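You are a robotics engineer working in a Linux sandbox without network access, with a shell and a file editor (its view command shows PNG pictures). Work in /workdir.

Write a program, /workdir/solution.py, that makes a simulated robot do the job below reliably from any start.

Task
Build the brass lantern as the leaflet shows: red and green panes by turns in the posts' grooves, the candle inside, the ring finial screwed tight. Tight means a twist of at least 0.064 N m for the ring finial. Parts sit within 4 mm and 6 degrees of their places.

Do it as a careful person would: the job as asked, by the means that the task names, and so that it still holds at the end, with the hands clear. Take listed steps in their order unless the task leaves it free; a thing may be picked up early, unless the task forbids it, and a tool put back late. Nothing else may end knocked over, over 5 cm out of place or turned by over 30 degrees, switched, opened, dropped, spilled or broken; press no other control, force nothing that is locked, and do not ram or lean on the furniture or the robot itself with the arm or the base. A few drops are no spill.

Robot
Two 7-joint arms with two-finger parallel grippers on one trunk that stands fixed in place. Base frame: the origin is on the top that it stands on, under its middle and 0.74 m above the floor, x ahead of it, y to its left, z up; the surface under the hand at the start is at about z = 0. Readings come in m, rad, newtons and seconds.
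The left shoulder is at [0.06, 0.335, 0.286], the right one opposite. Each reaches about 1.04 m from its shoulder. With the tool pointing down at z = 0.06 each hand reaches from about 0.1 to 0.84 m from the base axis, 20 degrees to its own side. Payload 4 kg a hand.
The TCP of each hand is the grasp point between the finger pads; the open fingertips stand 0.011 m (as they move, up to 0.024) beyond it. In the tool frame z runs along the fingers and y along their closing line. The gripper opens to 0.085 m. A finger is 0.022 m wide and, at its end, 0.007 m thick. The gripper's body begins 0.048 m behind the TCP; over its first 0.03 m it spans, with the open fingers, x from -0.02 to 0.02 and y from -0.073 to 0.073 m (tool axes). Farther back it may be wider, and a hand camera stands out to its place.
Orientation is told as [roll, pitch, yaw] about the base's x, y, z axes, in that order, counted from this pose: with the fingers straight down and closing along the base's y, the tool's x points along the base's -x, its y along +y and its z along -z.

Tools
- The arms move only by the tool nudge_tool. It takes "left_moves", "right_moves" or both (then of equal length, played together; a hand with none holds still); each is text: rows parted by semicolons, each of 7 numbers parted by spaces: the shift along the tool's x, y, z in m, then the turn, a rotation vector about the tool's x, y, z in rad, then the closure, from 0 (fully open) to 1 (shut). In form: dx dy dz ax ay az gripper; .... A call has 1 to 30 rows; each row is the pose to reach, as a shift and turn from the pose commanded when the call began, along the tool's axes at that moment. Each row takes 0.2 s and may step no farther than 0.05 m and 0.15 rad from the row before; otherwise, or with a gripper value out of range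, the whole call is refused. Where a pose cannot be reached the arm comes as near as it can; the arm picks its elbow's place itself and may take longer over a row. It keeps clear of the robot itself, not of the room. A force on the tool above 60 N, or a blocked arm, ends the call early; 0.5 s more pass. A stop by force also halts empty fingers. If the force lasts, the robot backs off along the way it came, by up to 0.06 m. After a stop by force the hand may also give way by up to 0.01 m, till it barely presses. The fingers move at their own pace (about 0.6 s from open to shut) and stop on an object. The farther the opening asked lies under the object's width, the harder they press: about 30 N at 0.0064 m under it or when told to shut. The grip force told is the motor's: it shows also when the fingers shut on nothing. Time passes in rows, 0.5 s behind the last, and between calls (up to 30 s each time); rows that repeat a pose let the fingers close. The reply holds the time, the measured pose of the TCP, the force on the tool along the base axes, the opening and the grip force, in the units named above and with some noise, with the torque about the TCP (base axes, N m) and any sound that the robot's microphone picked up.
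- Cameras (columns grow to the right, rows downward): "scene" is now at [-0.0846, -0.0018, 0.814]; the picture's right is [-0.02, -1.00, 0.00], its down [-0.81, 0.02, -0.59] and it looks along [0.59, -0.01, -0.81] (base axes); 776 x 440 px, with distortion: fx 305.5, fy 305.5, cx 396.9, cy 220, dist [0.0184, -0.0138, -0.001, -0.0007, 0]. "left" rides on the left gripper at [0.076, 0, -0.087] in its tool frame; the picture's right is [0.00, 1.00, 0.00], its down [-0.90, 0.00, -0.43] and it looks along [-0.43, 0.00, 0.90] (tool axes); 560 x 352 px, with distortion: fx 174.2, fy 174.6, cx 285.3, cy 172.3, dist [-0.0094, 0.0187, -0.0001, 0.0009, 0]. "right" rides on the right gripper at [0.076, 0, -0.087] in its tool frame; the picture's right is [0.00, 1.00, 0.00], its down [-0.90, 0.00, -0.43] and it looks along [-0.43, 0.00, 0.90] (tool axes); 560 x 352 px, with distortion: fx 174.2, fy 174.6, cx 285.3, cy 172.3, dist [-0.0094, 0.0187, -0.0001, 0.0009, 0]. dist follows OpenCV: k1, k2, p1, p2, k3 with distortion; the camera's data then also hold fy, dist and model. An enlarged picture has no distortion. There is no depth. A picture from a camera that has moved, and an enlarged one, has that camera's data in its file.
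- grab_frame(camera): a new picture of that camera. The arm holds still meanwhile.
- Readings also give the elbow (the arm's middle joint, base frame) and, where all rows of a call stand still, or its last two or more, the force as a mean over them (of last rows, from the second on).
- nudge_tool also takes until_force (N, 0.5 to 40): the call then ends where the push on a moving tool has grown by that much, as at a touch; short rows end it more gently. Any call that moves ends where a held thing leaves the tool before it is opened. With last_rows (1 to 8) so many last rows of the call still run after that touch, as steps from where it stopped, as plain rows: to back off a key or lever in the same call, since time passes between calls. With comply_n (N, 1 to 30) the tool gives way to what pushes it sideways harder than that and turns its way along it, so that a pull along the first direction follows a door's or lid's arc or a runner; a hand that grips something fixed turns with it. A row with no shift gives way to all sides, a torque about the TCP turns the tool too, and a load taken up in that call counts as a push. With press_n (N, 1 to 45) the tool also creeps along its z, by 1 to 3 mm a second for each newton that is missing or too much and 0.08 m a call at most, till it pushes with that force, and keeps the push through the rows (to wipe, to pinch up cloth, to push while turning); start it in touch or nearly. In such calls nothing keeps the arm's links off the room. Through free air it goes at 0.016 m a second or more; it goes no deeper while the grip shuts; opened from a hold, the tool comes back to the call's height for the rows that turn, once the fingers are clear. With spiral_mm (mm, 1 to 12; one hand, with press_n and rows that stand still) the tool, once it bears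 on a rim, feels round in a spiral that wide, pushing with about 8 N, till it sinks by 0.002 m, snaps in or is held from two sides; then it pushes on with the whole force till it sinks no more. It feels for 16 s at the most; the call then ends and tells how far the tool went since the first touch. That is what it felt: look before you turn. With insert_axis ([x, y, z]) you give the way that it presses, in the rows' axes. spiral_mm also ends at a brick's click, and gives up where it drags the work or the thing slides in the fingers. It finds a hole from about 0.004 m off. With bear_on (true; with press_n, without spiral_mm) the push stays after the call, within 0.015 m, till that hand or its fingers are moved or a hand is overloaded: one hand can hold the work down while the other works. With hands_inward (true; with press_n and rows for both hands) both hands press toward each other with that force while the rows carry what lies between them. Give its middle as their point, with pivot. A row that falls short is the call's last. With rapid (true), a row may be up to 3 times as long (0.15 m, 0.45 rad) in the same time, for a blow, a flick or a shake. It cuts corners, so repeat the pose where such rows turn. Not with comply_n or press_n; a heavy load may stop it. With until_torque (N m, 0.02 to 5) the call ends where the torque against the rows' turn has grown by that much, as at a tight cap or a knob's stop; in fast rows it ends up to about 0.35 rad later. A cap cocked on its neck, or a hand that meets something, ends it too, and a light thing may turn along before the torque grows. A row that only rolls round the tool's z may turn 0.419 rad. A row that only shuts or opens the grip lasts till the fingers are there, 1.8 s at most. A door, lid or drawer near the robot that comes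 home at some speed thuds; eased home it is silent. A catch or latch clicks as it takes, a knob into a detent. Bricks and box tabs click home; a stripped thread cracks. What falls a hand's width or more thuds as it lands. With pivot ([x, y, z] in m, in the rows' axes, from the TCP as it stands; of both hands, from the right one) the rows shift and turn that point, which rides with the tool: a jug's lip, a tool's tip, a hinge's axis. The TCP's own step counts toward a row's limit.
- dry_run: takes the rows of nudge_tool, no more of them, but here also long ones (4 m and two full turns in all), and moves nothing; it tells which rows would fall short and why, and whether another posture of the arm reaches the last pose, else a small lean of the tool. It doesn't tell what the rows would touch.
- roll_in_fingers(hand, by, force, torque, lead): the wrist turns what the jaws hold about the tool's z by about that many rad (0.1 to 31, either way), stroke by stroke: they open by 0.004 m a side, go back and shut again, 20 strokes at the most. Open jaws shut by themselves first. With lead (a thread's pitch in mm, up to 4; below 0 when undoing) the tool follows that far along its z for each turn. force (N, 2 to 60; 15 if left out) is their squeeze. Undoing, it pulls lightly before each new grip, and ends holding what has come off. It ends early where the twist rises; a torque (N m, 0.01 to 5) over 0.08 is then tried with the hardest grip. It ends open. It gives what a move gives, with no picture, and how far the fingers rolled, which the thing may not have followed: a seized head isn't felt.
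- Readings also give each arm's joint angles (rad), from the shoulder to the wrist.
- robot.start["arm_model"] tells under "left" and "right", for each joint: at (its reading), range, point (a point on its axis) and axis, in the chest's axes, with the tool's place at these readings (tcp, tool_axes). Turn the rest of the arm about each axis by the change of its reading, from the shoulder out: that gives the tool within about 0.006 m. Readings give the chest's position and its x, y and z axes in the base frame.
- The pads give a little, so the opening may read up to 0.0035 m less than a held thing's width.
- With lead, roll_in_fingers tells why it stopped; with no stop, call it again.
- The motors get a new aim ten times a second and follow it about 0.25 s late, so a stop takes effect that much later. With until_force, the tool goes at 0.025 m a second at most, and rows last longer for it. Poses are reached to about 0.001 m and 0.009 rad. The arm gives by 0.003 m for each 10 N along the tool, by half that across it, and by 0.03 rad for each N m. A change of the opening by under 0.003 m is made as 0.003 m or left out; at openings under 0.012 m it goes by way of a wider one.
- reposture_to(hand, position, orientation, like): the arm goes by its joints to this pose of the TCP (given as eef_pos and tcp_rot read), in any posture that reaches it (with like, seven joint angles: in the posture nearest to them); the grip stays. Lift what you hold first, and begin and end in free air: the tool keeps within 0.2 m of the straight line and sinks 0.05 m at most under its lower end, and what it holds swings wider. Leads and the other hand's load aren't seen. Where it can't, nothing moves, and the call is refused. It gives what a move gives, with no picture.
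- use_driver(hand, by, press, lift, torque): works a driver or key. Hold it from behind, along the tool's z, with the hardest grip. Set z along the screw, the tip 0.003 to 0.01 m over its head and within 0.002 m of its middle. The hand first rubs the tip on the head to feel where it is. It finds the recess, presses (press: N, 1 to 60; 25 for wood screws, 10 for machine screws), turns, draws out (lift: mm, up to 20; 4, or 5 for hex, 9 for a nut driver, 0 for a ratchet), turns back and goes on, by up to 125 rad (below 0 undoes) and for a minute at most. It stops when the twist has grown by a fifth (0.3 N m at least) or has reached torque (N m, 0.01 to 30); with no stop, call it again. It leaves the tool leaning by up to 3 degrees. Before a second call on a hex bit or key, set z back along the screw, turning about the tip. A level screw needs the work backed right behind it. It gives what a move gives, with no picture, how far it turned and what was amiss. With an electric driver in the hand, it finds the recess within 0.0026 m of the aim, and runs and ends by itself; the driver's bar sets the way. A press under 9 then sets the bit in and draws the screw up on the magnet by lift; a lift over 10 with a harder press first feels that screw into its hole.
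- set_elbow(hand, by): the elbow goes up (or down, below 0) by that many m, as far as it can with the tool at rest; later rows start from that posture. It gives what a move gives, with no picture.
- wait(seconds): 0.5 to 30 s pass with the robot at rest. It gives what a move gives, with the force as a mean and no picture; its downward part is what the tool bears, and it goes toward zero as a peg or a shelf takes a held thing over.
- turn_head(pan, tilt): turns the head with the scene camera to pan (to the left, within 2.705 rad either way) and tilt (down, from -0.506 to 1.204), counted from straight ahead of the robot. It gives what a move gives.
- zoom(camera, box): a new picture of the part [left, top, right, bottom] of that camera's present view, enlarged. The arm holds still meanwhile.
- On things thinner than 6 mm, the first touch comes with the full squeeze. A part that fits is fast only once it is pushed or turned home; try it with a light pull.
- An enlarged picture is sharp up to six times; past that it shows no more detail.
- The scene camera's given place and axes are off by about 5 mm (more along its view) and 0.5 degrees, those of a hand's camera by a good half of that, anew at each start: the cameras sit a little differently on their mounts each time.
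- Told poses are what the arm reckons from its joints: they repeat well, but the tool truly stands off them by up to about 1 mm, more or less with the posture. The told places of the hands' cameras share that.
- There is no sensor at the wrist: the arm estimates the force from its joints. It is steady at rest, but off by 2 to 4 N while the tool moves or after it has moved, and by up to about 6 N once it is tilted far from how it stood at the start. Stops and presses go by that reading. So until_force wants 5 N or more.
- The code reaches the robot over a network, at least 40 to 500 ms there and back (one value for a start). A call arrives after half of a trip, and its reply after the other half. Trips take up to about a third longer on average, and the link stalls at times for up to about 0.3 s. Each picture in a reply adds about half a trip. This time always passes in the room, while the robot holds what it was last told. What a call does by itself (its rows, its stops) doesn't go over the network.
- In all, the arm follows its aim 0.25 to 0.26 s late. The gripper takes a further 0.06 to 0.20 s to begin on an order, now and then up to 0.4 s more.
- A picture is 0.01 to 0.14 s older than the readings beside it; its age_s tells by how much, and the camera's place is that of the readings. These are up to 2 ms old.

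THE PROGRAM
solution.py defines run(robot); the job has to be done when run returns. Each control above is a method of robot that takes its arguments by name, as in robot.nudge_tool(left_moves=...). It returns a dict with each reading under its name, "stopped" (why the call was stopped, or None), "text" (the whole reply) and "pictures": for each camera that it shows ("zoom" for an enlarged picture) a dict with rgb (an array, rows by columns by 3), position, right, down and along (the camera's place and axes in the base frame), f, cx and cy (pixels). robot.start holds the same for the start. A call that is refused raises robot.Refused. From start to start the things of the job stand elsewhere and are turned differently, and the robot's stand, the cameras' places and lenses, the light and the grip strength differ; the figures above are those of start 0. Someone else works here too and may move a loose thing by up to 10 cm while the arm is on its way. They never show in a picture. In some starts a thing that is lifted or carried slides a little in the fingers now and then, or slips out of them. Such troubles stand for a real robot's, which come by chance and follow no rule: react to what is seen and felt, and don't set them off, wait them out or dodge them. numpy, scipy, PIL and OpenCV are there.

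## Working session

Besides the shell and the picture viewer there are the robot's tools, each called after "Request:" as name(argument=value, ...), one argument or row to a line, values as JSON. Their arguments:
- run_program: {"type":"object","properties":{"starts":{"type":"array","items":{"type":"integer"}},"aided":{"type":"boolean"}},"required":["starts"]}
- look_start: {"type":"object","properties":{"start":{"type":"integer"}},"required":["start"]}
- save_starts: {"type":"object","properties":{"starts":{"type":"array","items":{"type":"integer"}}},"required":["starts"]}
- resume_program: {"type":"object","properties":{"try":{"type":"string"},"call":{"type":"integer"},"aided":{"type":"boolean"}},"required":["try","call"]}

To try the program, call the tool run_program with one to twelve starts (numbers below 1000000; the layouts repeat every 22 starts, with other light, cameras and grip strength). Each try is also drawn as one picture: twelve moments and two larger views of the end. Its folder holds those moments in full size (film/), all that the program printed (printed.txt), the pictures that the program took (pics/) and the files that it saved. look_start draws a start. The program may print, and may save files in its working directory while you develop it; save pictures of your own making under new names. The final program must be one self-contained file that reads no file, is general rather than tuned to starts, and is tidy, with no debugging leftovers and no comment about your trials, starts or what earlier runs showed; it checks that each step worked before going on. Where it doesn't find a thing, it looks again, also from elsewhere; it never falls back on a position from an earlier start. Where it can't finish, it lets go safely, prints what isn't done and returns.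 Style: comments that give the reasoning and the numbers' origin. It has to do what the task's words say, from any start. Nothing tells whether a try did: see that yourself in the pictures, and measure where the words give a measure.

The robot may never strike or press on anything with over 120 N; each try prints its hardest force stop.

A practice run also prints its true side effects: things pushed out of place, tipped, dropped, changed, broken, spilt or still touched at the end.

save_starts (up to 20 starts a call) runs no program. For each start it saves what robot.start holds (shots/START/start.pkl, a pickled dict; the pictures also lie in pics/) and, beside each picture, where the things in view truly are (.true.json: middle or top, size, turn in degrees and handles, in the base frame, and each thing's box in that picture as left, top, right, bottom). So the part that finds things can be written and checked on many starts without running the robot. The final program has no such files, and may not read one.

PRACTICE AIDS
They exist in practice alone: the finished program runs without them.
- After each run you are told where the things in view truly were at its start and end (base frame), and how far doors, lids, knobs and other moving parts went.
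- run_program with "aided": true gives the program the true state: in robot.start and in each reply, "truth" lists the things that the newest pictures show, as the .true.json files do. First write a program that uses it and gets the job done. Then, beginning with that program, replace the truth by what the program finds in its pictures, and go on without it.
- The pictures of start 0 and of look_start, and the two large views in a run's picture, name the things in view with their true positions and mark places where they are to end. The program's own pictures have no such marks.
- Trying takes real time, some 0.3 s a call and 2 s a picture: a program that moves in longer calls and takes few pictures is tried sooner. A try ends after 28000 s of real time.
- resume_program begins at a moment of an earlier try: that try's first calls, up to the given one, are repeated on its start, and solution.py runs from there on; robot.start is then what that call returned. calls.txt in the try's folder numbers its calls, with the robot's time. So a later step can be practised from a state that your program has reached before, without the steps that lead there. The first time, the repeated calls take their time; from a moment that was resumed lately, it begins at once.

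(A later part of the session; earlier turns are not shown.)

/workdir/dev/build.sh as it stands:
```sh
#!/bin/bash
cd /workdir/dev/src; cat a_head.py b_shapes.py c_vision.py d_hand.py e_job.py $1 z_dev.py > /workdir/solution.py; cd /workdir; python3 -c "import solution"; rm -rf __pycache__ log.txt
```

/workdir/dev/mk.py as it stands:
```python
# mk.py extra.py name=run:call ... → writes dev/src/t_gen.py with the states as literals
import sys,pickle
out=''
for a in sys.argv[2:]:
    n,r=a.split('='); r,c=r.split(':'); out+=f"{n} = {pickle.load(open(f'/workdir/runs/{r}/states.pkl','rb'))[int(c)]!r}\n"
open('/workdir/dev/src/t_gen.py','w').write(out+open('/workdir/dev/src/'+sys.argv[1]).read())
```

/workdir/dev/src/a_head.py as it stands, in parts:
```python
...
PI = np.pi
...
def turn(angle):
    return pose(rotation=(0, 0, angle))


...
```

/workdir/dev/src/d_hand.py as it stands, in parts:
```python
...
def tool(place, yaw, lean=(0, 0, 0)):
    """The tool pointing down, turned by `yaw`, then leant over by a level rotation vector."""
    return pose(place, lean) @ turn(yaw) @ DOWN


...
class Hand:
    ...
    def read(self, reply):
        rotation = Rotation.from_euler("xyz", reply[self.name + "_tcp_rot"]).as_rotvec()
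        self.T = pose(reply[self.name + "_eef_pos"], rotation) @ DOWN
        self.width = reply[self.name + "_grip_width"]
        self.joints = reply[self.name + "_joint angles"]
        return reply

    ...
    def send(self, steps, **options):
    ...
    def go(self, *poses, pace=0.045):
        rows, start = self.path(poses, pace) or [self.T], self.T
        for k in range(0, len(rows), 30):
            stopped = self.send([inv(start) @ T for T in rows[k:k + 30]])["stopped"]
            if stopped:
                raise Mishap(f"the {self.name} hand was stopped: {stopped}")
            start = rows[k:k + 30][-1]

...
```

```bash
cd /workdir && sed -n 235,490p dev/src/e_job.py
```

```text
    @staticmethod
    def see_base(hand, rough):
        """A close picture of the base, which may be 15 mm and 2 degrees off; gives it and the base's pose."""
        view = hand.look(apply(rough, BASE.corners))
        score, T = locate([view], BASE, rough, turned(rough, rough[:3, 3], np.outer(np.arange(-2, 3), 0.02 * UP)),
                          grid(0.015, 0.0015), (0.01, 0.01, 0.01, 0.01, 0.01, 0.05))
        note("cal", round(score, 2), show(T))
        if score < GOOD:
            raise Trouble("the base is not where it was seen")
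        return view, T

    def follow_base(self):
        """Finds the base anew after it has been moved."""
        hand, rough = self.busy, self.find_base()
        hand.travel(hand.drawn_in(tool(rough[:3, 3] + (-0.04, 0, 0.2), PI)))
        view, T = self.see_base(hand, rough)
        _, T = refine([view], BASE, rough, (0.02, 0.02) + ON_TABLE[2:], start=T)
        moved = T @ inv(self.base[hand])
        self.base = {hand: moved @ base for hand, base in self.base.items()}

    def calibrate(self, hand, rough):
        """Finds how the hand's camera truly sits, and the base, from pictures all round the base."""
        views, seen = [], []
        for shift, yaw in (((0, 0.1 * hand.side, 0.2), PI), ((0, -0.1 * hand.side, 0.2), PI), ((0, 0, 0.09), 1.4 * PI),
                           ((0, 0, 0.09), PI), ((0, 0, 0.09), 0.6 * PI), ((0.03, 0, 0.15), 0.12 * PI)):
            (hand.go if views else hand.travel)(hand.drawn_in(tool(rough[:3, 3] + shift, yaw * hand.side)))
            view, T = self.see_base(hand, rough)
            views.append(view)
            seen.append(inv(view.T) @ T)
        # The unknowns are the base's pose and the camera's, which the brief puts within 3 mm and 0.3 degrees.
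        sigma = np.array([0.01, 0.01, 0.00002, 0.002, 0.002, 0.05] + [0.005] * 3 + [0.008] * 3)
        marks = hexagon(0.055, 0.02)

        def model(x, view):
            return inv(view.told @ pose(x[6:9], x[9:])) @ rough @ pose(x[:3], x[3:6])

        def misses(z):
            return np.concatenate([2 * (view.pixels(apply(model(z * sigma, view), marks))
                                        - view.pixels(apply(T, marks))).ravel() for view, T in zip(views, seen)] + [z])

        x = least_squares(misses, np.zeros(12), loss="soft_l1").x * sigma
        x, score = fit(views, BASE, model, sigma, (0.4, 0.3, 0.3), x)
        note("calibrated", hand.name, round(score, 2), (x * 1000).round(1), show(rough @ pose(x[:3], x[3:6])))
        if score < GOOD:
            raise Trouble("the pictures of the base do not agree")
        hand.fix, self.base[hand] = pose(x[6:9], x[9:]), rough @ pose(x[:3], x[3:6])

    @staticmethod
    def settle(views, part, T, reach=0.006):
        """The best fit near a pose, as (score, pose); a lying part is also tried end for end."""
        shape, middle = part.shape, apply(T, part.shape.middle)
        turns = np.outer(np.linspace(-0.2, 0.2, 9), UP)
        if lies(T):
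            poses = turned(T, middle, np.vstack([turns, turns + PI * UP]))
        elif part is POST_PART:  # from afar it does not show which way a post faces
            poses = turned(T, middle, np.outer(np.arange(-PI, PI, 0.1), UP))
        else:
            poses = turned(T, middle, turns if shape.period else grid(0.2, 0.2))
        sigma = IN_RACK if part.racked and not lies(T) and len(views) == 1 else LOOSE
        if len(views) > 1:
            poses = [lift(h) @ U for U in poses for h in (-0.004, 0, 0.004)]
        finds = search(views, shape, poses, grid(reach, 0.0015), 0.0015)
        return max((refine(views, shape, U, sigma) for _, U in finds), key=lambda f: f[0])

    def believe(self, view, part, T):
        """Makes sure that the picture shows the part's edges and its colour at that pose."""
        score, _ = refine([view], part.shape, T, FIXED, (0.4,))
        outline = view.pixels(view.edges(part.shape, inv(view.T) @ T)[1])
        note("believe", part.name, round(score, 2), "tint", view.tinted(part.shape.colour, outline).mean().round(2), show(T), T[:3, 2].round(2))
        mark([view], part.shape, T)
        if score < GOOD or view.tinted(part.shape.colour, outline).mean() < 0.3:
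            self.rejected.append((part, apply(T, part.shape.middle)))
            raise Trouble(f"the {part.name} is not where it was seen")

    def recognise(self, hand, part, T, yaw):
        """A closer picture from beside a loose part tells how it lies; gives its pose and the view."""
        place = apply(T, part.shape.middle) * (1, 1, 0)
        high = tool(place + 0.19 * UP, yaw)
        sides = [high @ pose(shift) for shift in ((-0.08, 0, 0), (-0.03, 0.09, 0), (-0.03, -0.09, 0))]
        hand.travel(min(sides, key=lambda U: max(norm(hand.stretch(U)), 0.67)), part.opening)
        view = hand.look(apply(T, part.shape.corners), 0.03)
        finds = [find for shape, poses in part.falls + part.rests * (not part.racked) for flat in (False, True)
                 for find in search([view], shape, [U for U in poses if lies(U) == flat],
                                    grid(0.024, 0.003) + place, 0.003, 2, coloured=True)]
        _, T = max((self.settle([view], part, U) for _, U in finds), key=lambda f: f[0], default=(0, T))
        self.believe(view, part, T)
        return T, view

    def measure(self, hand, part, T, yaw, views):
        """Goes close over the part and adds a last picture to the views; gives the part's pose."""
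        shape = part.shape
        top = apply(T, shape.middle) + (0.02 + 0.05 * part.racked) * UP if lies(T) else apply(T, shape.top)
        over = tool(top + 0.045 * UP, yaw)
        if views:
            hand.go(lift(max(hand.T[2, 3] - over[2, 3], 0)) @ over, over)
        else:
            hand.travel(over, part.opening)
        view = hand.look(apply(T, shape.corners), 0.015)
        _, T = self.settle(views + [view], part, T, 0.006 if views else 0.012)
        # The last picture must bear it out alone, since the part may just have been moved.
        self.believe(view, part, T)
        return T

    def study(self, hand, part, T):
        """Two close pictures of a part that may lie on its side, from a side with room; gives its pose."""
        obstacles, place = self.obstacles(hand), apply(T, part.shape.middle) + 0.06 * UP
        yaw = min(np.arange(12) * PI / 6, key=lambda yaw: self.cost(hand, tool(place, yaw), part.opening, obstacles))
        T, view = self.recognise(hand, part, T, yaw)
        return self.measure(hand, part, T, yaw, [view])

    # ---- taking

    @staticmethod
    def shut(hand, part, T, width, play=0.002):
        """Grips the part at T and checks the grip by its width, which the soft pads make up to 3.5 mm less."""
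        opening = hand.opening
        hand.grip(0)
        note("gripped", hand.width, show(hand.T))
        if not max(width - 0.0015 - play, 0.0015) < hand.width < width + play:
            hand.grip(opening)
            raise Trouble(f"the fingers missed the {part.name}")
        hand.load = Load(part, inv(hand.T) @ T, hand.width, T)

    def take(self, hand, part, T, grasp):
        """Goes down over the part by feel and grips it; the fingers centre it as the grasp has it."""
        aim = T @ grasp
        hand.go(aim @ lift(-0.03))
        if hand.feel(aim, pace=0.005) and norm((aim - hand.T)[:3, 3]) > 0.004:
            raise Trouble(f"the fingers met something on their way to the {part.name}")
        self.shut(hand, part, T, part.width)
        hand.load.held = inv(grasp)

    def stand_up(self, hand, part, T):
        """Moves a short round part that lies on its side to a free place on the tray; gives its new pose.

        The tool takes it leaning and sets it on its foot leaning the other way. Where the arm
        cannot lean like that, it first lays the part down again, turned to a better side.
        """
        obstacles, T = self.obstacles(hand), part.face_up(T)
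        middle = np.mean([holder[:3, 3] for holder in self.holders], 0)
        # The tray's top reaches 0.16 m behind the posts' middle and 0.18 m to its right.
        spots = [middle * (1, 1, 0) + (x, y, 0.008) for x in (0.02, 0.08, 0.11) for y in (-0.14, -0.1, -0.05, 0)]
        spots = [spot for spot in spots if norm((obstacles - spot)[:, :2], axis=1).min() > 0.035]

        def cost(pose_of_part, grasp):
            return self.cost(hand, pose_of_part @ grasp, part.opening, obstacles)

        slanted, square = part.side_grasp(SLANT), part.side_grasp(PI / 2)
        stands = [pose(spot) @ turn(heading) for spot in spots for heading in np.arange(16) * PI / 8]
        plans = sorted(((cost(T, slanted) + cost(U, slanted), slanted, U) for U in stands), key=lambda p: p[0])[:3]
        lays = sorted(((cost(U, slanted), U) for U in (S @ lying(part.width / 2, part.waist) for S in stands)),
                      key=lambda p: p[0])[:8]
        # Laying it down first counts 2, as much as a bump: it is the way out, not the rule.
        plans += sorted(((2 + later + cost(T, grasp) + cost(U, grasp), grasp, U)
                         for later, U in lays for grasp in (square, square @ turn(PI))), key=lambda p: p[0])[:3]
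        for price, grasp, goal in sorted(plans, key=lambda p: p[0]):
            note("plan", round(price, 2), grasp is slanted, show(goal))
            if hand.reaches(T @ grasp, goal @ grasp):
                break
        else:
            raise Trouble(f"the {part.name} lies out of reach")
        hand.go(lift(0.1) @ hand.T, lift(0.13) @ T @ grasp @ lift(-0.03))
        self.take(hand, part, T, grasp)
        return self.set_down(hand, goal, 0.012)

    @staticmethod
    def set_down(hand, T, height):
        """Lowers the load from that height onto a place by feel and lets go; gives the load's pose."""
        part, held = hand.load.part, hand.load.held
        goal = T @ inv(held)
        hand.travel(lift(height) @ goal)
        hand.feel(lift(0.7 * height) @ goal, lift(-0.012) @ goal, pace=0.002)
        if part.racked and hand.T[2, 3] > goal[2, 3] + 0.008:  # it stands on the rim of its holder
            hand.feel_round()
            hand.feel(lift(goal[2, 3] - 0.012 - hand.T[2, 3]) @ hand.T)
        T = hand.T @ held
        note("set down", show(T))
        hand.grip(max(part.opening, hand.width + 0.012) if part.racked else part.opening)
        hand.go(hand.T @ lift(-0.04))
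        return T

    def raise_up(self, hand, part, T):
        """Stands a short part up if it lies, and makes sure of that; gives its pose."""
        for _ in range(4):
            T = self.study(hand, part, T)
            if not lies(T):
                return T
            T = self.stand_up(hand, part, T)
        raise Trouble(f"the {part.name} does not stand up")

    def hand_over(self, giver, piece, T):
        """One hand takes a fallen post or pane across its waist and holds it upright for the other."""
        part, taker = piece.part, self.left if giver is self.right else self.right
        fallen = self.study(giver, part, T)
        T = part.face_up(fallen)
        # The camera faces the foot: it will hang underneath, out of the other hand's way.
        grasp = tool((0, 0, part.waist), 0, (0, PI / 2, 0)) @ turn(PI) @ lift(0.003 - finger_reach(part.girth))
        # There the giver's camera passes 2 cm over the posts, and its tool points at the taker.
        for heading in (0.5, 0.62, 0.38):
            upright = pose((0.47, -0.08 * giver.side, 0.215)) @ turn(heading * PI * giver.side)
            if giver.reaches(T @ grasp, upright @ grasp):
                break
        else:
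            raise Trouble(f"the {part.name} lies out of reach")
        giver.opening = part.girth + 0.012 + 0.008 * (part is POST_PART)
        above = T @ grasp @ lift(-0.03)
        giver.go(lift(max(giver.T[2, 3] - above[2, 3], 0.03)) @ above, above)
        # A pane is only 3 mm thick: the fingertips, which advance as they close, must end just above its lower face.
        if giver.feel(T @ grasp @ lift(0 if part is POST_PART else -0.0015)):
            giver.go(giver.T @ lift(0.0012 + finger_reach(giver.opening) - finger_reach(part.girth)))
        self.shut(giver, part, fallen, part.girth, 0.005)
        giver.travel(upright @ inv(T) @ giver.T)

        # A post rolls in the grip, so the taker first looks which way it faces.
        T = giver.T @ giver.load.held
        taker.travel(tool(apply(T, part.shape.top) + 0.05 * UP, -PI / 2 * giver.side), part.opening)
        view = taker.look(apply(T, part.shape.corners), 0.015)
        rolls = turned(T, T[:3, 3], np.outer(np.arange(0, part.shape.period, PI / 24), UP))
        _, T = locate([view], part.shape, T, rolls, grid(0.009, 0.0015), (0.01, 0.01, 0.002, 0.03, 0.03, 10))
        self.believe(view, part, T)
        grasp = self.choose_grasp(taker, piece, T)
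        T = alike(part.shape, self.measure(taker, part, T, split(T @ grasp)[1], [view]), T)
        self.take(taker, part, T, grasp)
        taker.load.source = self.home[part]
        giver.grip(part.girth + 0.02)
        giver.go(giver.T @ lift(-0.05), lift(0.03) @ giver.T @ lift(-0.2))
        self.use(taker)

    def over_seat(self, hand, piece, held, T=None):
        """The tool's pose that has the part wait over its seat, turned the way that is easiest from T."""
        # Pane, crown and roof would hide their seats, so they wait beside them.
        above = lift(piece.part.depth + HOVER) @ self.seat_for(hand, piece)
        above = above @ pose((0, -0.016 * (piece.part in PANE_PARTS), 0))
        aside = pose((-0.085 * (piece.part in (CROWN_PART, ROOF_PART)), 0, 0))
        ways = [above @ turn(angle) @ inv(held) @ aside
                for angle in np.arange(0, 2 * PI - 0.01, piece.shape.period or PI / 6)]
        start = hand.winding(hand.T if T is None else T)[1]
        return min(ways, key=lambda U: hand.strain(U) + 0.05 * abs(hand.winding(U)[1] - start))

    def choose_grasp(self, hand, piece, T):
        """The grasp with most room at the part and least strain both there and at the seat."""
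        obstacles, grasps = self.obstacles(hand), piece.part.grasps
        here = [self.cost(hand, T @ grasp, piece.part.opening, obstacles)
                + 0.02 * abs(hand.winding(T @ grasp)[1] - hand.winding(hand.T)[1]) for grasp in grasps]
        return grasps[min(np.argsort(here)[:4],
                          key=lambda k: here[k] + hand.strain(self.over_seat(hand, piece, inv(grasps[k]), T @ grasps[k])))]

    def assign(self, piece):
        """Chooses the hand and the loose piece for a place; gives both.

        The hand at work goes on while it has reach to spare. What has fallen or is in doubt comes last.
        """
        part = piece.part

        def demand(hand, score, T):
            over_part = tool(apply(T, part.shape.middle) * (1, 1, 0) + part.shape.top + 0.055 * UP, 0)
```

```bash
cd /workdir && ls runs | tail -5 && grep -v '   \. \| cal ' runs/019_start6/log.txt | cut -c1-200 | head -120; echo; cat runs/020_start3/log.txt | cut -c1-260
```

```text
018_start17
018_start3
018_start6
019_start6
020_start3
[2 0] STATE red pane
[5 309] believe red pane 0.86 tint 0.95 [437.  242.    8.3] y88.0 t0.4 [-0.01  0.01  1.  ]
[8 314] gripped 0.0032 [437.1 242.2 113.1] y-91.9 t179.5
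[10 316] see post 0.48 top [-0.5 -0.4 -0.3] [ 0.1  0.1 -1. ]
[10 316] see post 0.57 top [ 0.1  0.4 -0.3] [ 0.3  0.4 -0.7]
[11 322] touched -0.0 0.68 [ -1.3   0.7 105.1]
[14 334] put red pane [-0.3  0.2 -0.2]
[17 338] see red pane 0.74 top [0.  0.5 0.4] [0.3 0.  0.2]
[17 338] STATE green pane
[19 340] believe green pane 0.9 tint 0.73 [471.5 240.8   8.6] y88.3 t0.3 [-0.  0.  1.]
[22 345] gripped 0.0032 [471.8 242.6 113.7] y-91.9 t179.5
[24 349] see post 0.44 top [-0.4  0.  -0.3] [-0.5 -0.2 -0.9]
[24 349] see post 0.63 top [ 0.2  1.  -0.2] [ 0.2 -0.1 -0.1]
[25 354] touched -0.7 0.81 [ -0.1   0.8 105.7]
[27 358] not fed [  4.8   1.1 107.5]
[29 360] see post 0.47 top [ 0.5  0.1 -0.4] [ 0.1  0.1 -0.1]
[29 360] see post 0.63 top [ 0.   0.2 -0.1] [-0.1 -0.1 -0.2]
[30 365] touched 0.1 0.78 [ -0.    0.6 105.8]
[32 371] not fed [ -1.2  -0.6 102.8]
[34 372] see post 0.48 top [-0.  -0.6 -0.3] [-0.1 -0.1  0.1]
[34 372] see post 0.63 top [-0.2 -0.6  0. ] [0.1 0.1 0.6]
[35 377] touched 0.3 0.79 [  0.1   0.4 105.4]
[37 383] not fed [ -0.3  -3.4 103. ]
[39 384] see post 0.47 top [-0.4 -0.4 -0.4] [-0.2 -0.3  0.4]
[39 384] see post 0.65 top [-0.6 -0.5 -0. ] [-0.2 -0.1 -0.7]
[40 390] touched -0.2 0.79 [  0.1   0.4 105.4]
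[42 393] not fed [  4.6   2.5 108.4]
[44 394] see post 0.47 top [ 0.4  0.6 -0.3] [ 0.1  0.1 -0.2]
[44 394] see post 0.63 top [ 0.8  0.7 -0.1] [ 0.3 -0.1 -0.1]
[45 400] touched -0.5 0.79 [ -0.1   0.1 105.6]
[48 413] put green pane [ 0.4 -0.8  0.1]
[51 415] see green pane 0.94 top [1.5 0.3 1.3] [-0.4 -1.3 -0.5]
[51 415] STATE red pane
[53 420] believe red pane 0.89 tint 0.94 [576.2 237.6   8.1] y88.1 t0.3 [-0.  0.  1.]
[56 424] gripped 0.0032 [576.5 237.8 113. ] y-92.1 t179.5
[58 426] see post 0.74 top [ 0.4 -0.1 -0.1] [-0.2  0.3  0.3]
[58 426] see post 0.69 top [ 0.   1.1 -0.2] [0.7 0.1 0.3]
[59 432] touched -0.2 0.68 [ -1.6  -0.1 105. ]
[61 437] not fed [  2.7   1.3 102.4]
[63 439] see post 0.69 top [ 0.1  0.3 -0.2] [ 0.1  0.1 -0.4]
[63 439] see post 0.71 top [ 0.1 -0.1 -0.1] [ 0.  -0.2  0.1]
[64 444] touched -0.4 0.8 [ -1.3   0.4 104.7]
[67 456] put red pane [-0.3 -0.5  0.3]
[70 459] see red pane 0.86 top [-1.5 -1.4  0.9] [-0.7 -1.  -0.2]
[70 459] STATE green pane
[72 461] believe green pane 0.89 tint 0.74 [505.  240.2   8.3] y87.9 t0.2 [-0.  0.  1.]
[75 466] gripped 0.0032 [505.6 240.6 113.8] y-92.3 t179.5
[77 469] see post 0.62 top [-0.9 -0.1 -0.1] [-0.1  0.5  0.5]
[77 469] see post 0.54 top [ 0.9 -0.7 -0.2] [-0.1  0.3  1. ]
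[78 474] touched -0.9 0.62 [ -1.1   0.5 105.9]
[81 487] put green pane [ 0.2 -0.7 -0.2]
[84 489] see green pane 0.89 top [ 0.6 -1.4  1.3] [-0.7 -1.1 -0.6]
[84 489] STATE red pane
[88 494] survey red pane [(0.74, '[610. 236.   8.] y90.0 t0.0')]
[90 498] believe red pane 0.82 tint 0.98 [609.4 236.6   8.3] y87.8 t0.3 [-0.    0.01  1.  ]
[93 503] gripped 0.0032 [609.1 236.6 114.4] y-92.0 t179.6
[95 507] see post 0.67 top [-0.9  0.  -0.1] [0.2 0.2 0.1]
[95 507] see post 0.46 top [ 0.3  0.5 -0.2] [ 0.6 -0.1 -0.3]
[96 512] touched -1.2 0.78 [ -1.    0.4 106. ]
[99 525] put red pane [ 1.2 -0.3  0.2]
[102 528] see red pane 0.92 top [1.8 0.4 0.9] [-0.3 -1.2 -0.3]
[102 528] STATE green pane
[104 532] believe green pane 0.86 tint 0.79 [538.2 239.1   8. ] y87.5 t0.2 [-0.  0.  1.]
[107 537] gripped 0.0032 [538.4 239.6 112.5] y-92.7 t179.6
[109 540] see post 0.46 top [ 0.4  0.2 -0.4] [-0.9  0.1  2.1]
[109 540] see post 0.65 top [ 1.3 -0.2 -0.2] [ 0.2  0.1 -0.3]
[110 545] touched 0.4 0.84 [ -0.9   0.6 104.8]
[113 557] put green pane [ 1.1 -0.1  0. ]
[116 560] see green pane 0.89 top [-0.2 -1.2  1. ] [ 0.  -0.9 -0.3]
[116 560] STATE crown
[118 564] believe crown 0.75 tint 0.93 [624.2 390.7   7. ] y39.6 t0.6 [-0.01 -0.    1.  ]
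[120 567] believe crown 0.62 tint 1.0 [624.  390.8   8.2] y39.6 t0.3 [-0.01 -0.    1.  ]
[123 572] gripped 0.08 [624.  390.6  37. ] y-20.4 t179.4
[125 576] held 0.63 [0.2 0.6 0.3] [ 0.  -0.1  0.1]
[125 576] held 0.64 [0.2 0.7 0.5] [ 0.1 -0.4  0.1]
[125 576] see post 0.78 top [ 0.7 -0.1  0. ] [-0.  -0.2  0.7]
[125 576] see post 0.74 top [ 1.1  0.8 -0.2] [0.1 0.2 0.8]
[125 576] see post 0.63 top [ 0.   0.4 -0.3] [ 0.2  0.5 -1. ]
[125 576] see post 0.76 top [ 0.5 -0.7 -0.3] [-0.  -0.1  0.2]
[127 580] put crown [ 0.7 -0.4 -0.2]
[130 583] see crown 0.68 top [-0.1 -0.5 -0.2] [-0.1 -0.2  0.1]
[131 586] end real 1230 cpu 13

[3 716]    . nudge r [ 0.4511 -0.0017  0.2497] F [-1.9, 1.1, -0.1] M [-0.06, -0.18, -0.01] w 0.0411 q7 -3.063  {'right hand out of reach, approached as far as the arm can': 'row 8 (row 8: joint 6, 7 at its end (1 is at the shoulder); short by 0.0 m and 0.14 ra
[3 716] Traceback (most recent call last):
  File "solution.py", line 1644, in run
    try: _run(Spy(robot))
         ~~~~^^^^^^^^^^^^
  File "solution.py", line 1583, in run
    h.go(tool(h.T[:3, 3], PI)); angles(j, h, "start")
    ~~~~^^^^^^^^^^^^^^^^^^^^^^
  File "solution.py", line 694, in go
    stopped = self.send([inv(start) @ T for T in rows[k:k + 30]])["stopped"]
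              ~~~~~~~~~^^^^^^^^^^^^^^^^^^^^^^^^^^^^^^^^^^^^^^^^^^
  File "solution.py", line 677, in send
    raise Trouble(f"the {self.name} hand cannot reach its aim")
<run_path>.Trouble: the right hand cannot reach its aim

[3 716] end real 10 cpu 3
```

```bash
cd /workdir && sed -n 484,500p dev/src/e_job.py; grep -n "" runs/018_start3/calls.txt | sed -n 318,345p | cut -c1-200; grep -A30 'STATE finial\|STATE screw' runs/018_start3/log.txt | tail -50 | cut -c1-330
```

```text
        The hand at work goes on while it has reach to spare. What has fallen or is in doubt comes last.
        """
        part = piece.part

        def demand(hand, score, T):
            over_part = tool(apply(T, part.shape.middle) * (1, 1, 0) + part.shape.top + 0.055 * UP, 0)
            over_seat = lift(part.depth + HOVER) @ self.base[hand] @ piece.seat @ part.grasps[0]
            fetch, put = (norm(hand.stretch(U)) for U in (over_part, over_seat))
            reach = 1 + fetch if lies(T) else max(fetch, put, 0.705) + 0.02 * fetch + 0.001 * (hand is not self.busy)
            return reach + 50 * max(CLEAR - score, 0)

        hand, k = min(product(self.hands, range(len(self.loose[part]))),
                      key=lambda c: demand(c[0], *self.loose[part][c[1]]))
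        return hand, self.loose[part].pop(k)[1]

    def pick(self, piece):
318:318 532.4 s nudge_tool
319:319 534.4 s nudge_tool
320:320 536.8 s nudge_tool
321:321 540.6 s nudge_tool
322:322 540.7 s zoom
323:323 542.1 s nudge_tool
324:324 544.1 s nudge_tool
325:325 594.1 s roll_in_fingers
326:326 594.2 s zoom
327:327 654.1 s roll_in_fingers
328:328 654.2 s zoom
329:329 713.5 s roll_in_fingers
330:330 713.6 s zoom
331:331 734.3 s roll_in_fingers
332:332 734.4 s zoom
333:333 735.5 s nudge_tool
334:334 736.6 s nudge_tool
335:335 736.7 s zoom
336:336 740.6 s nudge_tool
[313 525] STATE finial
[314 529]    . nudge r [ 0.4909 -0.3441  0.1899] F [-1.9, -0.1, 0.2] w 0.0503 q7 0.595  
[315 529] believe finial 0.81 tint 0.83 [ 558.9 -303.3    9.2] y67.5 t1.7 [-0.03 -0.01  1.  ]
[316 531]    . nudge r [ 0.5586 -0.3048  0.0866] F [-1.4, 1.2, 0.1] w 0.0503 q7 0.426  
[317 531] believe finial 0.66 tint 0.96 [ 558.3 -303.9    8.7] y67.5 t0.5 [-0.    0.01  1.  ]
[318 532]    . nudge r [ 0.5581 -0.3046  0.0739] F [-1.4, 1.3, -1.0] w 0.0503 q7 0.429  
[319 534]    . nudge r [ 0.5585 -0.3036  0.0438] F [-1.2, 0.4, 0.0] w 0.0503 q7 0.433  
[320 537]    . nudge r [ 0.5586 -0.303   0.0435] F [-1.2, 0.4, 0.8] w 0.0279 q7 0.431  
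[320 537] gripped 0.0279 [ 558.6 -303.    43.5] y22.5 t179.4
[321 541]    . nudge r [ 0.4525 -0.0002  0.2697] F [-1.0, 0.3, -1.7] w 0.0272 q7 0.108  
[322 541] held 0.39 [ 1.4 -0.5  1.3] [-0. -0. -0.]
[322 541] held 0.53 [-0.4 -1.1  4.2] [-0.  -0.1 -0. ]
[322 541] see roof 0.54 top [ 0.3 -0.1  0.3] [-0.2  0.1 -0.1]
[323 542]    . nudge r [ 0.4544 -0.0026  0.2654] F [-1.6, 0.5, -1.4] w 0.0272 q7 0.108  
[324 544]    . nudge r [ 0.4547 -0.002   0.2539] F [-2.0, 0.4, 0.4] w 0.0272 q7 0.106 stopped in row 7 (right hand): the force on the tool changed by as much as was asked; the  
[324 544] put finial False [ 0.8 -0.1  6.5]
[324 544] STATE screw
[325 594]    . roll_ r [ 0.4543 -0.0015  0.2522] F [-1.0, 0.8, 0.4] w 0.0411 q7 -2.712  {'fingers rolled': 12.566, 'strokes': 5}
[325 594]    T ['fingers rolled: 12.566', 'strokes: 5']
[327 654]    . roll_ r [ 0.4513 -0.0013  0.2505] F [-2.1, 0.6, -0.3] w 0.0411 q7 -2.716  {'fingers rolled': 12.566, 'strokes': 5}
[327 654]    T ['fingers rolled: 12.566', 'strokes: 5']
[329 714]    . roll_ r [ 0.4512 -0.0019  0.2502] F [-1.5, 1.4, -0.7] w 0.0415 q7 -2.717  {'fingers rolled': 12.566, 'strokes': 5}
[329 714]    T ['fingers rolled: 12.566', 'strokes: 5']
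[331 734]    . roll_ r [ 0.452  -0.0018  0.2502] F [-1.9, 0.6, 0.0] w 0.0415 q7 -0.14 the twist at the wrist rose to the torque asked for {'fingers rolled': 0.035, 'strokes': 2}
[331 734]    T ['fingers rolled: 0.035', 'strokes: 2', 'stopped: the twist at the wrist rose to the torque asked for']
[333 736]    . nudge r [ 0.452  -0.0018  0.2502] F [-1.9, 0.6, 0.1] w 0.0503 q7 -0.14  
[334 737]    . nudge r [ 0.4521 -0.0012  0.2959] F [-2.2, -0.3, 0.0] w 0.0503 q7 -0.138  
[335 737] see finial 0.67 top [1.2 2.  0.6] [ 0.4  0.3 -0. ]
[336 741]    . nudge r [ 0.4516 -0.4498  0.3315] F [-1.4, -0.5, -0.8] w 0.0853 q7 0.379  
[336 741] end real 3081 cpu 54
```

```bash
cd /workdir && sed -n '/^\[8 /,/^\[67 /p' runs/019_start6/log.txt | cut -c1-230 | grep -v 'see post\|believe'
```

```text
[8 314]    . nudge l [0.4371 0.2422 0.1131] F [0.3, -1.8, -0.3] M [0.21, 0.03, 0.06] w 0.0032 q7 1.009  
[8 314] gripped 0.0032 [437.1 242.2 113.1] y-91.9 t179.5
[9 316]    . nudge l [0.6247 0.1186 0.2499] F [0.2, -0.3, 0.0] M [0.07, 0.09, 0.0] w 0.0032 q7 0.339  
[11 322]    . nudge l [0.6209 0.0995 0.235 ] F [1.9, -2.3, -1.1] M [0.39, 0.28, 0.01] w 0.0032 q7 0.293 stopped in row 22 (left hand): the force on the tool changed by as much as was asked; the  
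[11 322] touched -0.0 0.68 [ -1.3   0.7 105.1]
[12 323]    . nudge l [0.602  0.1217 0.2444] F [0.7, -1.5, 0.7] M [0.36, 0.04, -0.05] w 0.0032 q7 0.321  
[13 328]    . nudge l [0.6144 0.1086 0.2217] F [0.6, -1.1, -1.8] M [0.02, 0.14, 0.1] w 0.0032 q7 0.286  
[14 334]    . nudge l [0.6143 0.1084 0.1309] F [-0.2, -2.2, -0.9] M [0.4, 0.0, 0.18] w 0.0032 q7 0.25 stopped in row 27 (left hand): the force on the tool changed by as much as was asked; the  
[14 334] put red pane [-0.3  0.2 -0.2]
[15 336]    . nudge l [0.6143 0.1084 0.1308] F [1.2, -2.4, 0.5] M [0.46, 0.2, 0.13] w 0.02 q7 0.244  
[16 338]    . nudge l [0.6133 0.1081 0.1807] F [2.7, -0.9, -1.4] M [0.17, 0.47, -0.03] w 0.02 q7 0.267  
[17 338] see red pane 0.74 top [0.  0.5 0.4] [0.3 0.  0.2]
[17 338] STATE green pane
[18 340]    . nudge l [0.4686 0.2418 0.152 ] F [0.6, -0.7, -2.3] M [0.13, 0.22, -0.07] w 0.02 q7 1.012  
[20 342]    . nudge l [0.4717 0.2421 0.1429] F [1.0, -1.3, 1.0] M [0.12, 0.23, 0.17] w 0.02 q7 1.023  
[21 344]    . nudge l [0.471  0.2421 0.1135] F [0.1, -2.0, -0.8] M [0.41, -0.03, 0.14] w 0.02 q7 0.995  
[22 345]    . nudge l [0.4718 0.2426 0.1137] F [1.8, -2.2, -0.6] M [0.41, 0.21, 0.07] w 0.0032 q7 0.993  
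[22 345] gripped 0.0032 [471.8 242.6 113.7] y-91.9 t179.5
[23 349]    . nudge l [0.5598 0.1386 0.2499] F [0.6, -0.3, -2.5] M [0.08, 0.13, 0.02] w 0.0032 q7 -0.674  
[25 354]    . nudge l [0.5747 0.1256 0.2356] F [0.8, -1.2, 0.2] M [0.13, 0.06, -0.02] w 0.0032 q7 -0.684 stopped in row 21 (left hand): the force on the tool changed by as much as was asked; the  
[25 354] touched -0.7 0.81 [ -0.1   0.8 105.7]
[26 356]    . nudge l [0.5431 0.1216 0.2444] F [1.1, -2.5, -0.1] M [0.54, 0.23, 0.03] w 0.0032 q7 -0.838  
[27 358]    . nudge l [0.5454 0.1219 0.2367] F [0.3, -3.4, -1.3] M [0.51, 0.07, 0.2] w 0.0032 q7 -0.853 stopped in row 9 (left hand): the force on the tool changed by as much as was asked; the c 
[27 358] not fed [  4.8   1.1 107.5]
[28 360]    . nudge l [0.5595 0.1412 0.2522] F [1.6, -2.4, 0.5] M [0.32, 0.25, -0.11] w 0.0032 q7 -0.653  
[30 365]    . nudge l [0.5751 0.1268 0.2355] F [1.2, -1.5, -0.3] M [0.2, 0.15, 0.04] w 0.0032 q7 -0.668 stopped in row 22 (left hand): the force on the tool changed by as much as was asked; the  
[30 365] touched 0.1 0.78 [ -0.    0.6 105.8]
[31 367]    . nudge l [0.5431 0.1216 0.2441] F [-0.7, -2.0, -0.2] M [0.41, -0.04, 0.09] w 0.0032 q7 -0.829  
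[32 371]    . nudge l [0.5572 0.1243 0.2344] F [-0.3, -1.0, -0.8] M [0.19, -0.03, -0.02] w 0.0032 q7 -0.703 stopped in row 17 (left hand): the force on the tool changed by as much as was asked; the  
[32 371] not fed [ -1.2  -0.6 102.8]
[33 372]    . nudge l [0.5595 0.1405 0.251 ] F [2.4, -1.9, -1.5] M [0.33, 0.29, 0.06] w 0.0032 q7 -0.653  
[35 377]    . nudge l [0.5753 0.1264 0.2354] F [1.8, -2.2, -0.4] M [0.38, 0.23, 0.16] w 0.0032 q7 -0.661 stopped in row 22 (left hand): the force on the tool changed by as much as was asked; the  
[35 377] touched 0.3 0.79 [  0.1   0.4 105.4]
[36 379]    . nudge l [0.5435 0.1197 0.2447] F [3.3, -1.5, -0.2] M [0.35, 0.45, 0.14] w 0.0032 q7 -0.827  
[37 383]    . nudge l [0.5572 0.1206 0.2342] F [0.2, -1.8, 1.0] M [0.27, 0.03, 0.09] w 0.0032 q7 -0.707 stopped in row 18 (left hand): the force on the tool changed by as much as was asked; the  
[37 383] not fed [ -0.3  -3.4 103. ]
[38 384]    . nudge l [0.5589 0.1408 0.2504] F [0.9, -1.1, -1.2] M [0.24, -0.03, -0.01] w 0.0032 q7 -0.644  
[40 390]    . nudge l [0.575  0.1254 0.2355] F [0.3, -1.6, 0.7] M [0.27, 0.13, 0.09] w 0.0032 q7 -0.661 stopped in row 22 (left hand): the force on the tool changed by as much as was asked; the  
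[40 390] touched -0.2 0.79 [  0.1   0.4 105.4]
[41 391]    . nudge l [0.5426 0.1229 0.2452] F [1.5, -1.6, 0.4] M [0.36, 0.18, -0.08] w 0.0032 q7 -0.817  
[42 393]    . nudge l [0.5446 0.1221 0.2373] F [0.6, -0.2, -0.8] M [0.06, -0.03, -0.02] w 0.0032 q7 -0.829 stopped in row 8 (left hand): the force on the tool changed by as much as was asked; the c 
[42 393] not fed [  4.6   2.5 108.4]
[43 394]    . nudge l [0.5583 0.1398 0.2507] F [1.6, -1.1, -2.2] M [0.12, 0.25, 0.03] w 0.0032 q7 -0.639  
[45 400]    . nudge l [0.5748 0.1265 0.2358] F [1.6, -1.8, 0.4] M [0.33, 0.21, 0.09] w 0.0032 q7 -0.649 stopped in row 22 (left hand): the force on the tool changed by as much as was asked; the  
[45 400] touched -0.5 0.79 [ -0.1   0.1 105.6]
[46 401]    . nudge l [0.5437 0.1214 0.2443] F [1.5, -2.9, 0.7] M [0.65, 0.3, 0.14] w 0.0032 q7 -0.815  
[47 406]    . nudge l [0.5633 0.1248 0.2218] F [0.5, 0.0, -0.3] M [-0.1, 0.14, 0.1] w 0.0032 q7 -0.663  
[48 413]    . nudge l [0.5633 0.124  0.1316] F [0.8, -1.5, -0.8] M [0.29, 0.17, 0.15] w 0.0032 q7 -0.677 stopped in row 28 (left hand): the force on the tool changed by as much as was asked; the  
[48 413] put green pane [ 0.4 -0.8  0.1]
[49 414]    . nudge l [0.5634 0.124  0.1315] F [0.9, -1.6, -1.2] M [0.27, 0.14, 0.16] w 0.02 q7 -0.677  
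[50 415]    . nudge l [0.5623 0.1241 0.1808] F [0.4, -1.8, -1.4] M [0.32, 0.03, -0.1] w 0.02 q7 -0.668  
[51 415] see green pane 0.94 top [1.5 0.3 1.3] [-0.4 -1.3 -0.5]
[51 415] STATE red pane
[52 420]    . nudge l [0.5742 0.2383 0.1529] F [1.4, -1.1, 0.9] M [0.13, 0.27, 0.07] w 0.02 q7 1.087  
[54 421]    . nudge l [0.5778 0.2394 0.1437] F [1.3, -0.5, -0.7] M [-0.05, 0.22, 0.0] w 0.02 q7 1.101  
[55 423]    . nudge l [0.5752 0.2377 0.1126] F [0.1, -2.0, -0.9] M [0.36, 0.05, 0.05] w 0.02 q7 1.073  
[56 424]    . nudge l [0.5765 0.2378 0.113 ] F [-0.4, -1.4, 0.0] M [0.19, -0.15, 0.0] w 0.0032 q7 1.082  
[56 424] gripped 0.0032 [576.5 237.8 113. ] y-92.1 t179.5
[57 426]    . nudge l [0.5079 0.0929 0.2495] F [0.8, -0.9, -1.1] M [0.15, 0.11, 0.15] w 0.0032 q7 1.096  
[59 432]    . nudge l [0.5229 0.0777 0.2351] F [2.1, -2.4, 0.5] M [0.28, 0.27, 0.0] w 0.0032 q7 1.086 stopped in row 22 (left hand): the force on the tool changed by as much as was asked; the  
[59 432] touched -0.2 0.68 [ -1.6  -0.1 105. ]
[60 434]    . nudge l [0.5293 0.1054 0.2438] F [0.5, -1.2, -2.2] M [0.2, 0.08, -0.16] w 0.0032 q7 1.272  
[61 437]    . nudge l [0.528  0.0951 0.2331] F [0.5, -1.0, -0.5] M [0.2, 0.08, -0.03] w 0.0032 q7 1.162 stopped in row 16 (left hand): the force on the tool changed by as much as was asked; the  
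[61 437] not fed [  2.7   1.3 102.4]
[62 439]    . nudge l [0.509  0.0933 0.2505] F [2.8, -1.7, -3.2] M [0.35, 0.4, -0.07] w 0.0032 q7 1.112  
[64 444]    . nudge l [0.5227 0.0759 0.2352] F [0.9, -0.9, -0.5] M [0.16, 0.18, 0.05] w 0.0032 q7 1.098 stopped in row 21 (left hand): the force on the tool changed by as much as was asked; the  
[64 444] touched -0.4 0.8 [ -1.3   0.4 104.7]
[65 445]    . nudge l [0.5288 0.1051 0.2431] F [-0.4, -2.0, -1.1] M [0.36, -0.03, -0.1] w 0.0032 q7 1.279  
[66 450]    . nudge l [0.5249 0.0887 0.2218] F [0.1, -1.9, -0.9] M [0.3, 0.05, 0.15] w 0.0032 q7 1.108  
[67 456]    . nudge l [0.5241 0.087  0.1309] F [1.9, 1.5, 0.7] M [-0.09, 0.39, 0.06] w 0.0032 q7 1.051 stopped in row 27 (left hand): the force on the tool changed by as much as was asked; the  
```

```bash
cd /workdir && python3 - <<'E'
import re
s=open('dev/src/t_a.py').read()
s=s.replace('h.go(tool(h.T[:3, 3], PI)); angles','h.send([turn(a) for a in np.linspace(0, h.joints[6], 9)[1:]]); angles')
open('dev/src/t_a.py','w').write(s)
E
python3 dev/mk.py t_a.py S3=018_start3:324 S6=018_start6:164 && dev/build.sh t_gen.py
```

```text
(no output)
```

Request:
resume_program(
  try="018_start3",
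  call=329,
  aided=true,
)

```text
start 3: the program ran to its end; ended at 764 s after 42 calls; force stops 0; side effects: none; picture: runs/021_start3/film.png
truly, at the start (base frame, m): lantern base middle [0.453, -0.001, 0.013], turned 2.0 degrees; grooved post middle [0.45, -0.26, 0.067], turned 0.0 degrees; grooved post middle [0.45, -0.207, 0.067], turned 0.0 degrees; grooved post middle [0.45, -0.154, 0.067], turned 0.0 degrees; grooved post middle [0.506, -0.26, 0.067], turned 0.0 degrees; grooved post middle [0.506, -0.207, 0.067], turned 0.0 degrees; grooved post middle [0.506, -0.154, 0.067], turned 0.0 degrees; red pane middle [0.62, 0.201, 0.058], turned 91.0 degrees; green pane middle [0.55, 0.201, 0.058], turned 91.0 degrees; red pane middle [0.585, 0.201, 0.058], turned 91.0 degrees; green pane middle [0.48, 0.2, 0.058], turned 91.0 degrees; red pane middle [0.445, 0.2, 0.058], turned 91.0 degrees; green pane middle [0.515, 0.2, 0.058], turned 91.0 degrees; candle cup middle [0.677, -0.402, 0.014], turned -135.0 degrees; lantern candle middle [0.626, -0.302, 0.039], turned -27.0 degrees; lantern crown middle [0.591, 0.383, 0.021], turned 43.0 degrees
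truly, at the end (base frame, m): lantern base middle [0.453, -0.001, 0.013], turned 2.0 degrees; grooved post middle [0.481, 0.051, 0.072], turned 62.0 degrees; grooved post middle [0.513, 0.0, 0.071], turned 1.0 degrees; grooved post middle [0.421, 0.049, 0.071], turned 123.0 degrees; grooved post middle [0.483, -0.052, 0.072], turned -59.0 degrees; grooved post middle [0.394, -0.004, 0.072], turned -178.0 degrees; grooved post middle [0.424, -0.053, 0.072], turned -118.0 degrees; red pane middle [0.453, -0.054, 0.076], turned 180.0 degrees; green pane middle [0.499, -0.027, 0.076], turned 61.0 degrees; red pane middle [0.406, 0.023, 0.076], turned 64.0 degrees; green pane middle [0.452, 0.052, 0.076], turned -177.0 degrees; red pane middle [0.498, 0.027, 0.076], turned 122.0 degrees; green pane middle [0.519, 0.197, 0.058], turned 90.0 degrees; lantern crown middle [0.452, 0.001, 0.134], turned 0.0 degrees; lantern dome middle [0.452, 0.001, 0.175], turned -58.0 degrees; ring finial middle [0.453, 0.001, 0.236], turned -8.0 degrees
```

```bash
cd /workdir; cat runs/021_start3/log.txt | cut -c1-220
```

```text
[3 716]    . nudge r [ 0.4516 -0.0022  0.2504] F [-1.7, -0.5, 0.2] M [0.17, -0.21, 0.01] w 0.0411 q7 -0.951  
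[4 716] start tool -156.7 0.31 [  0.2   1.  119.9] y-3.2 t0.0 | 0.41 [  0.5   1.4 134.7] y-5.5 t0.2 | 0.63 [  0.    1.2 208.3] y83.8 t0.1
[5 719]    . nudge r [ 0.4511 -0.0022  0.2502] F [-1.5, -0.5, 1.1] M [0.15, -0.09, 0.01] w 0.0415 q7 -1.04  
[5 719] free 0.10 M [0.15, -0.09, 0.01] F [-1.5, -0.5, 1.1]
[6 720]    . nudge r [ 0.4509 -0.0019  0.2504] F [-0.9, 0.3, 0.6] M [0.03, -0.01, -0.05] w 0.0415 q7 -0.944  
[6 720] free -0.10 M [0.03, -0.01, -0.05] F [-0.9, 0.3, 0.6]
[7 722]    . nudge r [ 0.4509 -0.0019  0.2502] F [-0.9, -0.4, 0.4] M [0.04, 0.06, -0.04] w 0.0415 q7 -0.974  
[7 722] free 0.03 M [0.04, 0.06, -0.04] F [-0.9, -0.4, 0.4]
[8 723]    . nudge r [ 0.4508 -0.0019  0.2501] F [-1.3, -0.5, 0.1] M [0.02, 0.07, 0.04] w 0.0415 q7 -0.949  
[8 723] free -0.03 M [0.02, 0.07, 0.04] F [-1.3, -0.5, 0.1]
[9 724]    . nudge r [ 0.4516 -0.0016  0.2505] F [-1.8, 0.3, 0.4] M [0.11, -0.19, 0.02] w 0.0415 q7 -1.037  
[9 724] free 0.10 M [0.11, -0.19, 0.02] F [-1.8, 0.3, 0.4]
[10 726]    . nudge r [ 0.4516 -0.0014  0.2507] F [-1.7, 0.5, 0.7] M [0.1, -0.18, 0.02] w 0.0279 q7 -1.037  
[11 727]    . nudge r [ 0.4516 -0.0014  0.2507] F [-1.8, 0.5, 0.6] M [0.1, -0.18, 0.01] w 0.0279 q7 -1.037  
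[11 727] gripped M [0.1, -0.18, 0.01] F [-1.8, 0.5, 0.6]
[12 727] gripped tool -162.3 0.31 [  0.6   0.9 119.7] y-3.3 t0.1 | 0.40 [  0.9   1.2 134.5] y-5.3 t0.2 | 0.51 [  0.4   1.3 208. ] y84.2 t0.2
[13 730]    . nudge r [ 0.4507 -0.0015  0.2508] F [-1.6, 0.0, 0.6] M [0.15, -0.14, -0.04] w 0.0279 q7 -1.086  
[13 730] on M [0.15, -0.14, -0.04] F [-1.6, 0.0, 0.6]
[14 730] on tool -165.3 0.32 [ -0.2   0.3 119.9] y-5.4 t0.1 | 0.39 [  0.2   0.6 134.6] y-7.5 t0.3 | 0.50 [ -0.7   0.8 208.1] y81.0 t0.2
[15 732]    . nudge r [ 0.4508 -0.0014  0.251 ] F [-1.2, -0.3, 0.0] M [0.18, -0.12, 0.0] w 0.0279 q7 -1.127  
[15 732] on M [0.18, -0.12, 0.0] F [-1.2, -0.3, 0.0]
[16 732] on tool -168.2 0.32 [  0.2   0.2 119.9] y-6.3 t0.0 | 0.39 [  0.4   0.6 134.5] y-8.6 t0.3 | 0.51 [ -0.4   0.8 208.1] y78.1 t0.3
[17 734]    . nudge r [ 0.4509 -0.0012  0.2509] F [-1.2, -0.5, 0.4] M [0.16, -0.1, 0.03] w 0.0279 q7 -1.169  
[17 734] on M [0.16, -0.1, 0.03] F [-1.2, -0.5, 0.4]
[18 734] on tool -170.9 0.29 [  0.3   0.4 119.9] y-6.5 t0.1 | 0.40 [  0.5   0.8 134.5] y-8.7 t0.3 | 0.52 [ -0.3   1.  208.1] y75.3 t0.2
[19 736]    . nudge r [ 0.4509 -0.0012  0.2509] F [-2.0, -0.1, -0.1] M [0.18, -0.11, 0.04] w 0.0279 q7 -1.211  
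[19 736] on M [0.18, -0.11, 0.04] F [-2.0, -0.1, -0.1]
[20 736] on tool -173.7 0.28 [  0.3   0.2 120. ] y-6.6 t0.1 | 0.38 [  0.4   0.6 134.6] y-8.9 t0.2 | 0.52 [ -0.3   0.9 208.4] y72.6 t0.2
[21 739]    . nudge r [ 0.451  -0.0012  0.2509] F [-1.1, 0.4, 1.9] M [-0.05, 0.0, 0.03] w 0.0279 q7 -1.269  
[21 739] on M [-0.05, 0.0, 0.03] F [-1.1, 0.4, 1.9]
[22 739] on tool -176.8 0.27 [  0.5   0.1 120. ] y-7.2 t0.2 | 0.40 [  0.6   0.5 134.6] y-9.6 t0.2 | 0.55 [ -0.2   0.8 208. ] y69.3 t0.3
[23 741]    . nudge r [ 0.4509 -0.0013  0.251 ] F [-0.3, 0.7, 2.2] M [-0.09, -0.06, 0.37] w 0.0279 q7 -1.295  
[23 741] on M [-0.09, -0.06, 0.37] F [-0.3, 0.7, 2.2]
[24 741] on tool -178.6 0.28 [  0.6  -0.  120. ] y-8.0 t0.3 | 0.38 [  0.7   0.4 134.6] y-10.4 t0.2 | 0.57 [ -0.1   0.8 208.1] y68.4 t0.3
[25 743]    . nudge r [ 0.451  -0.0013  0.2509] F [-0.5, 1.1, 0.0] M [-0.02, 0.04, 0.0] w 0.0279 q7 -1.274  
[25 743] back M [-0.02, 0.04, 0.0] F [-0.5, 1.1, 0.0]
[26 743] back tool -177.4 0.28 [  0.6   0.5 120. ] y-6.9 t0.2 | 0.40 [  0.7   0.8 134.6] y-9.1 t0.1 | 0.56 [ -0.    1.2 207.9] y69.5 t0.3
[27 745]    . nudge r [ 0.4511 -0.0012  0.2508] F [-0.5, 0.8, -0.3] M [-0.03, 0.01, -0.06] w 0.0279 q7 -1.236  
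[27 745] back M [-0.03, 0.01, -0.06] F [-0.5, 0.8, -0.3]
[28 745] back tool -175.0 0.26 [  1.    0.3 119.9] y-6.4 t0.6 | 0.41 [  0.6   0.8 134.6] y-6.7 t0.1 | 0.51 [ -0.    1.  208.1] y72.0 t0.3
[29 748]    . nudge r [ 0.4514 -0.0022  0.2505] F [-0.5, 1.1, 0.0] M [-0.07, 0.07, -0.01] w 0.0279 q7 -1.203  
[29 748] back M [-0.07, 0.07, -0.01] F [-0.5, 1.1, 0.0]
[30 748] back tool -173.0 0.28 [  1.1  -0.2 119.9] y-5.8 t0.3 | 0.40 [  0.7  -0.1 134.6] y-4.8 t0.1 | 0.54 [  0.2  -0.1 208.1] y73.9 t0.3
[31 750]    . nudge r [ 0.4515 -0.0018  0.2505] F [-0.7, 0.7, 0.6] M [-0.02, -0.02, 0.02] w 0.0279 q7 -1.159  
[31 750] back M [-0.02, -0.02, 0.02] F [-0.7, 0.7, 0.6]
[32 750] back tool -170.4 0.27 [  0.5  -0.1 120. ] y-4.5 t0.1 | 0.38 [  0.7   0.2 134.6] y-2.2 t0.1 | 0.52 [  0.2   0.4 208.1] y76.9 t0.4
[33 752]    . nudge r [ 0.4516 -0.0018  0.2505] F [-0.7, 0.5, 0.8] M [-0.13, 0.07, 0.0] w 0.0279 q7 -1.127  
[33 752] back M [-0.13, 0.07, 0.0] F [-0.7, 0.5, 0.8]
[34 752] back tool -168.4 0.26 [  0.3   0.2 120. ] y-2.6 t0.1 | 0.39 [  0.6   0.4 134.6] y-0.0 t0.1 | 0.50 [  0.2   0.7 208.2] y78.9 t0.3
[35 754]    . nudge r [ 0.4515 -0.002   0.2506] F [-1.3, 0.7, 2.2] M [0.09, 0.07, 0.01] w 0.0279 q7 -1.086  
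[35 754] back M [0.09, 0.07, 0.01] F [-1.3, 0.7, 2.2]
[36 754] back tool -165.9 0.27 [  0.2  -0.1 119.9] y-0.2 t0.2 | 0.39 [  0.4   0.1 134.6] y2.4 t0.0 | 0.50 [  0.2   0.4 208.3] y81.1 t0.3
[37 756]    . nudge r [ 0.4513 -0.0014  0.25  ] F [-1.0, 0.0, -0.9] M [0.01, 0.06, 0.02] w 0.0503 q7 -1.086  
[38 758]    . nudge r [ 0.4513 -0.0014  0.2502] F [-0.9, -0.1, -0.7] M [0.01, 0.07, 0.03] w 0.0503 q7 -1.086  
[38 758] open M [0.01, 0.07, 0.03] F [-0.9, -0.1, -0.7]
[39 758] open tool -165.9 0.28 [  0.3   2.9 119.9] y-1.8 t0.2 | 0.39 [  0.3   3.1 134.6] y0.6 t0.1 | 0.62 [  0.1   3.2 208.2] y80.0 t0.1
[40 759]    . nudge r [ 0.4514 -0.0015  0.3107] F [-1.0, 0.4, -1.4] M [-0.03, 0.0, 0.0] w 0.0503 q7 -1.031  
[41 759] up tool -165.9 0.29 [ -0.1   2.8 119.9] y-1.7 t0.2 | 0.40 [  0.    3.  134.4] y0.7 t0.2 | 0.56 [  0.3   3.3 208.5] y79.7 t0.2
[42 764]    . nudge r [ 0.451  -0.4495  0.3309] F [-0.6, 0.1, 0.1] M [-0.01, 0.06, -0.09] w 0.0853 q7 -0.527  
[42 764] end real 465 cpu 13
```

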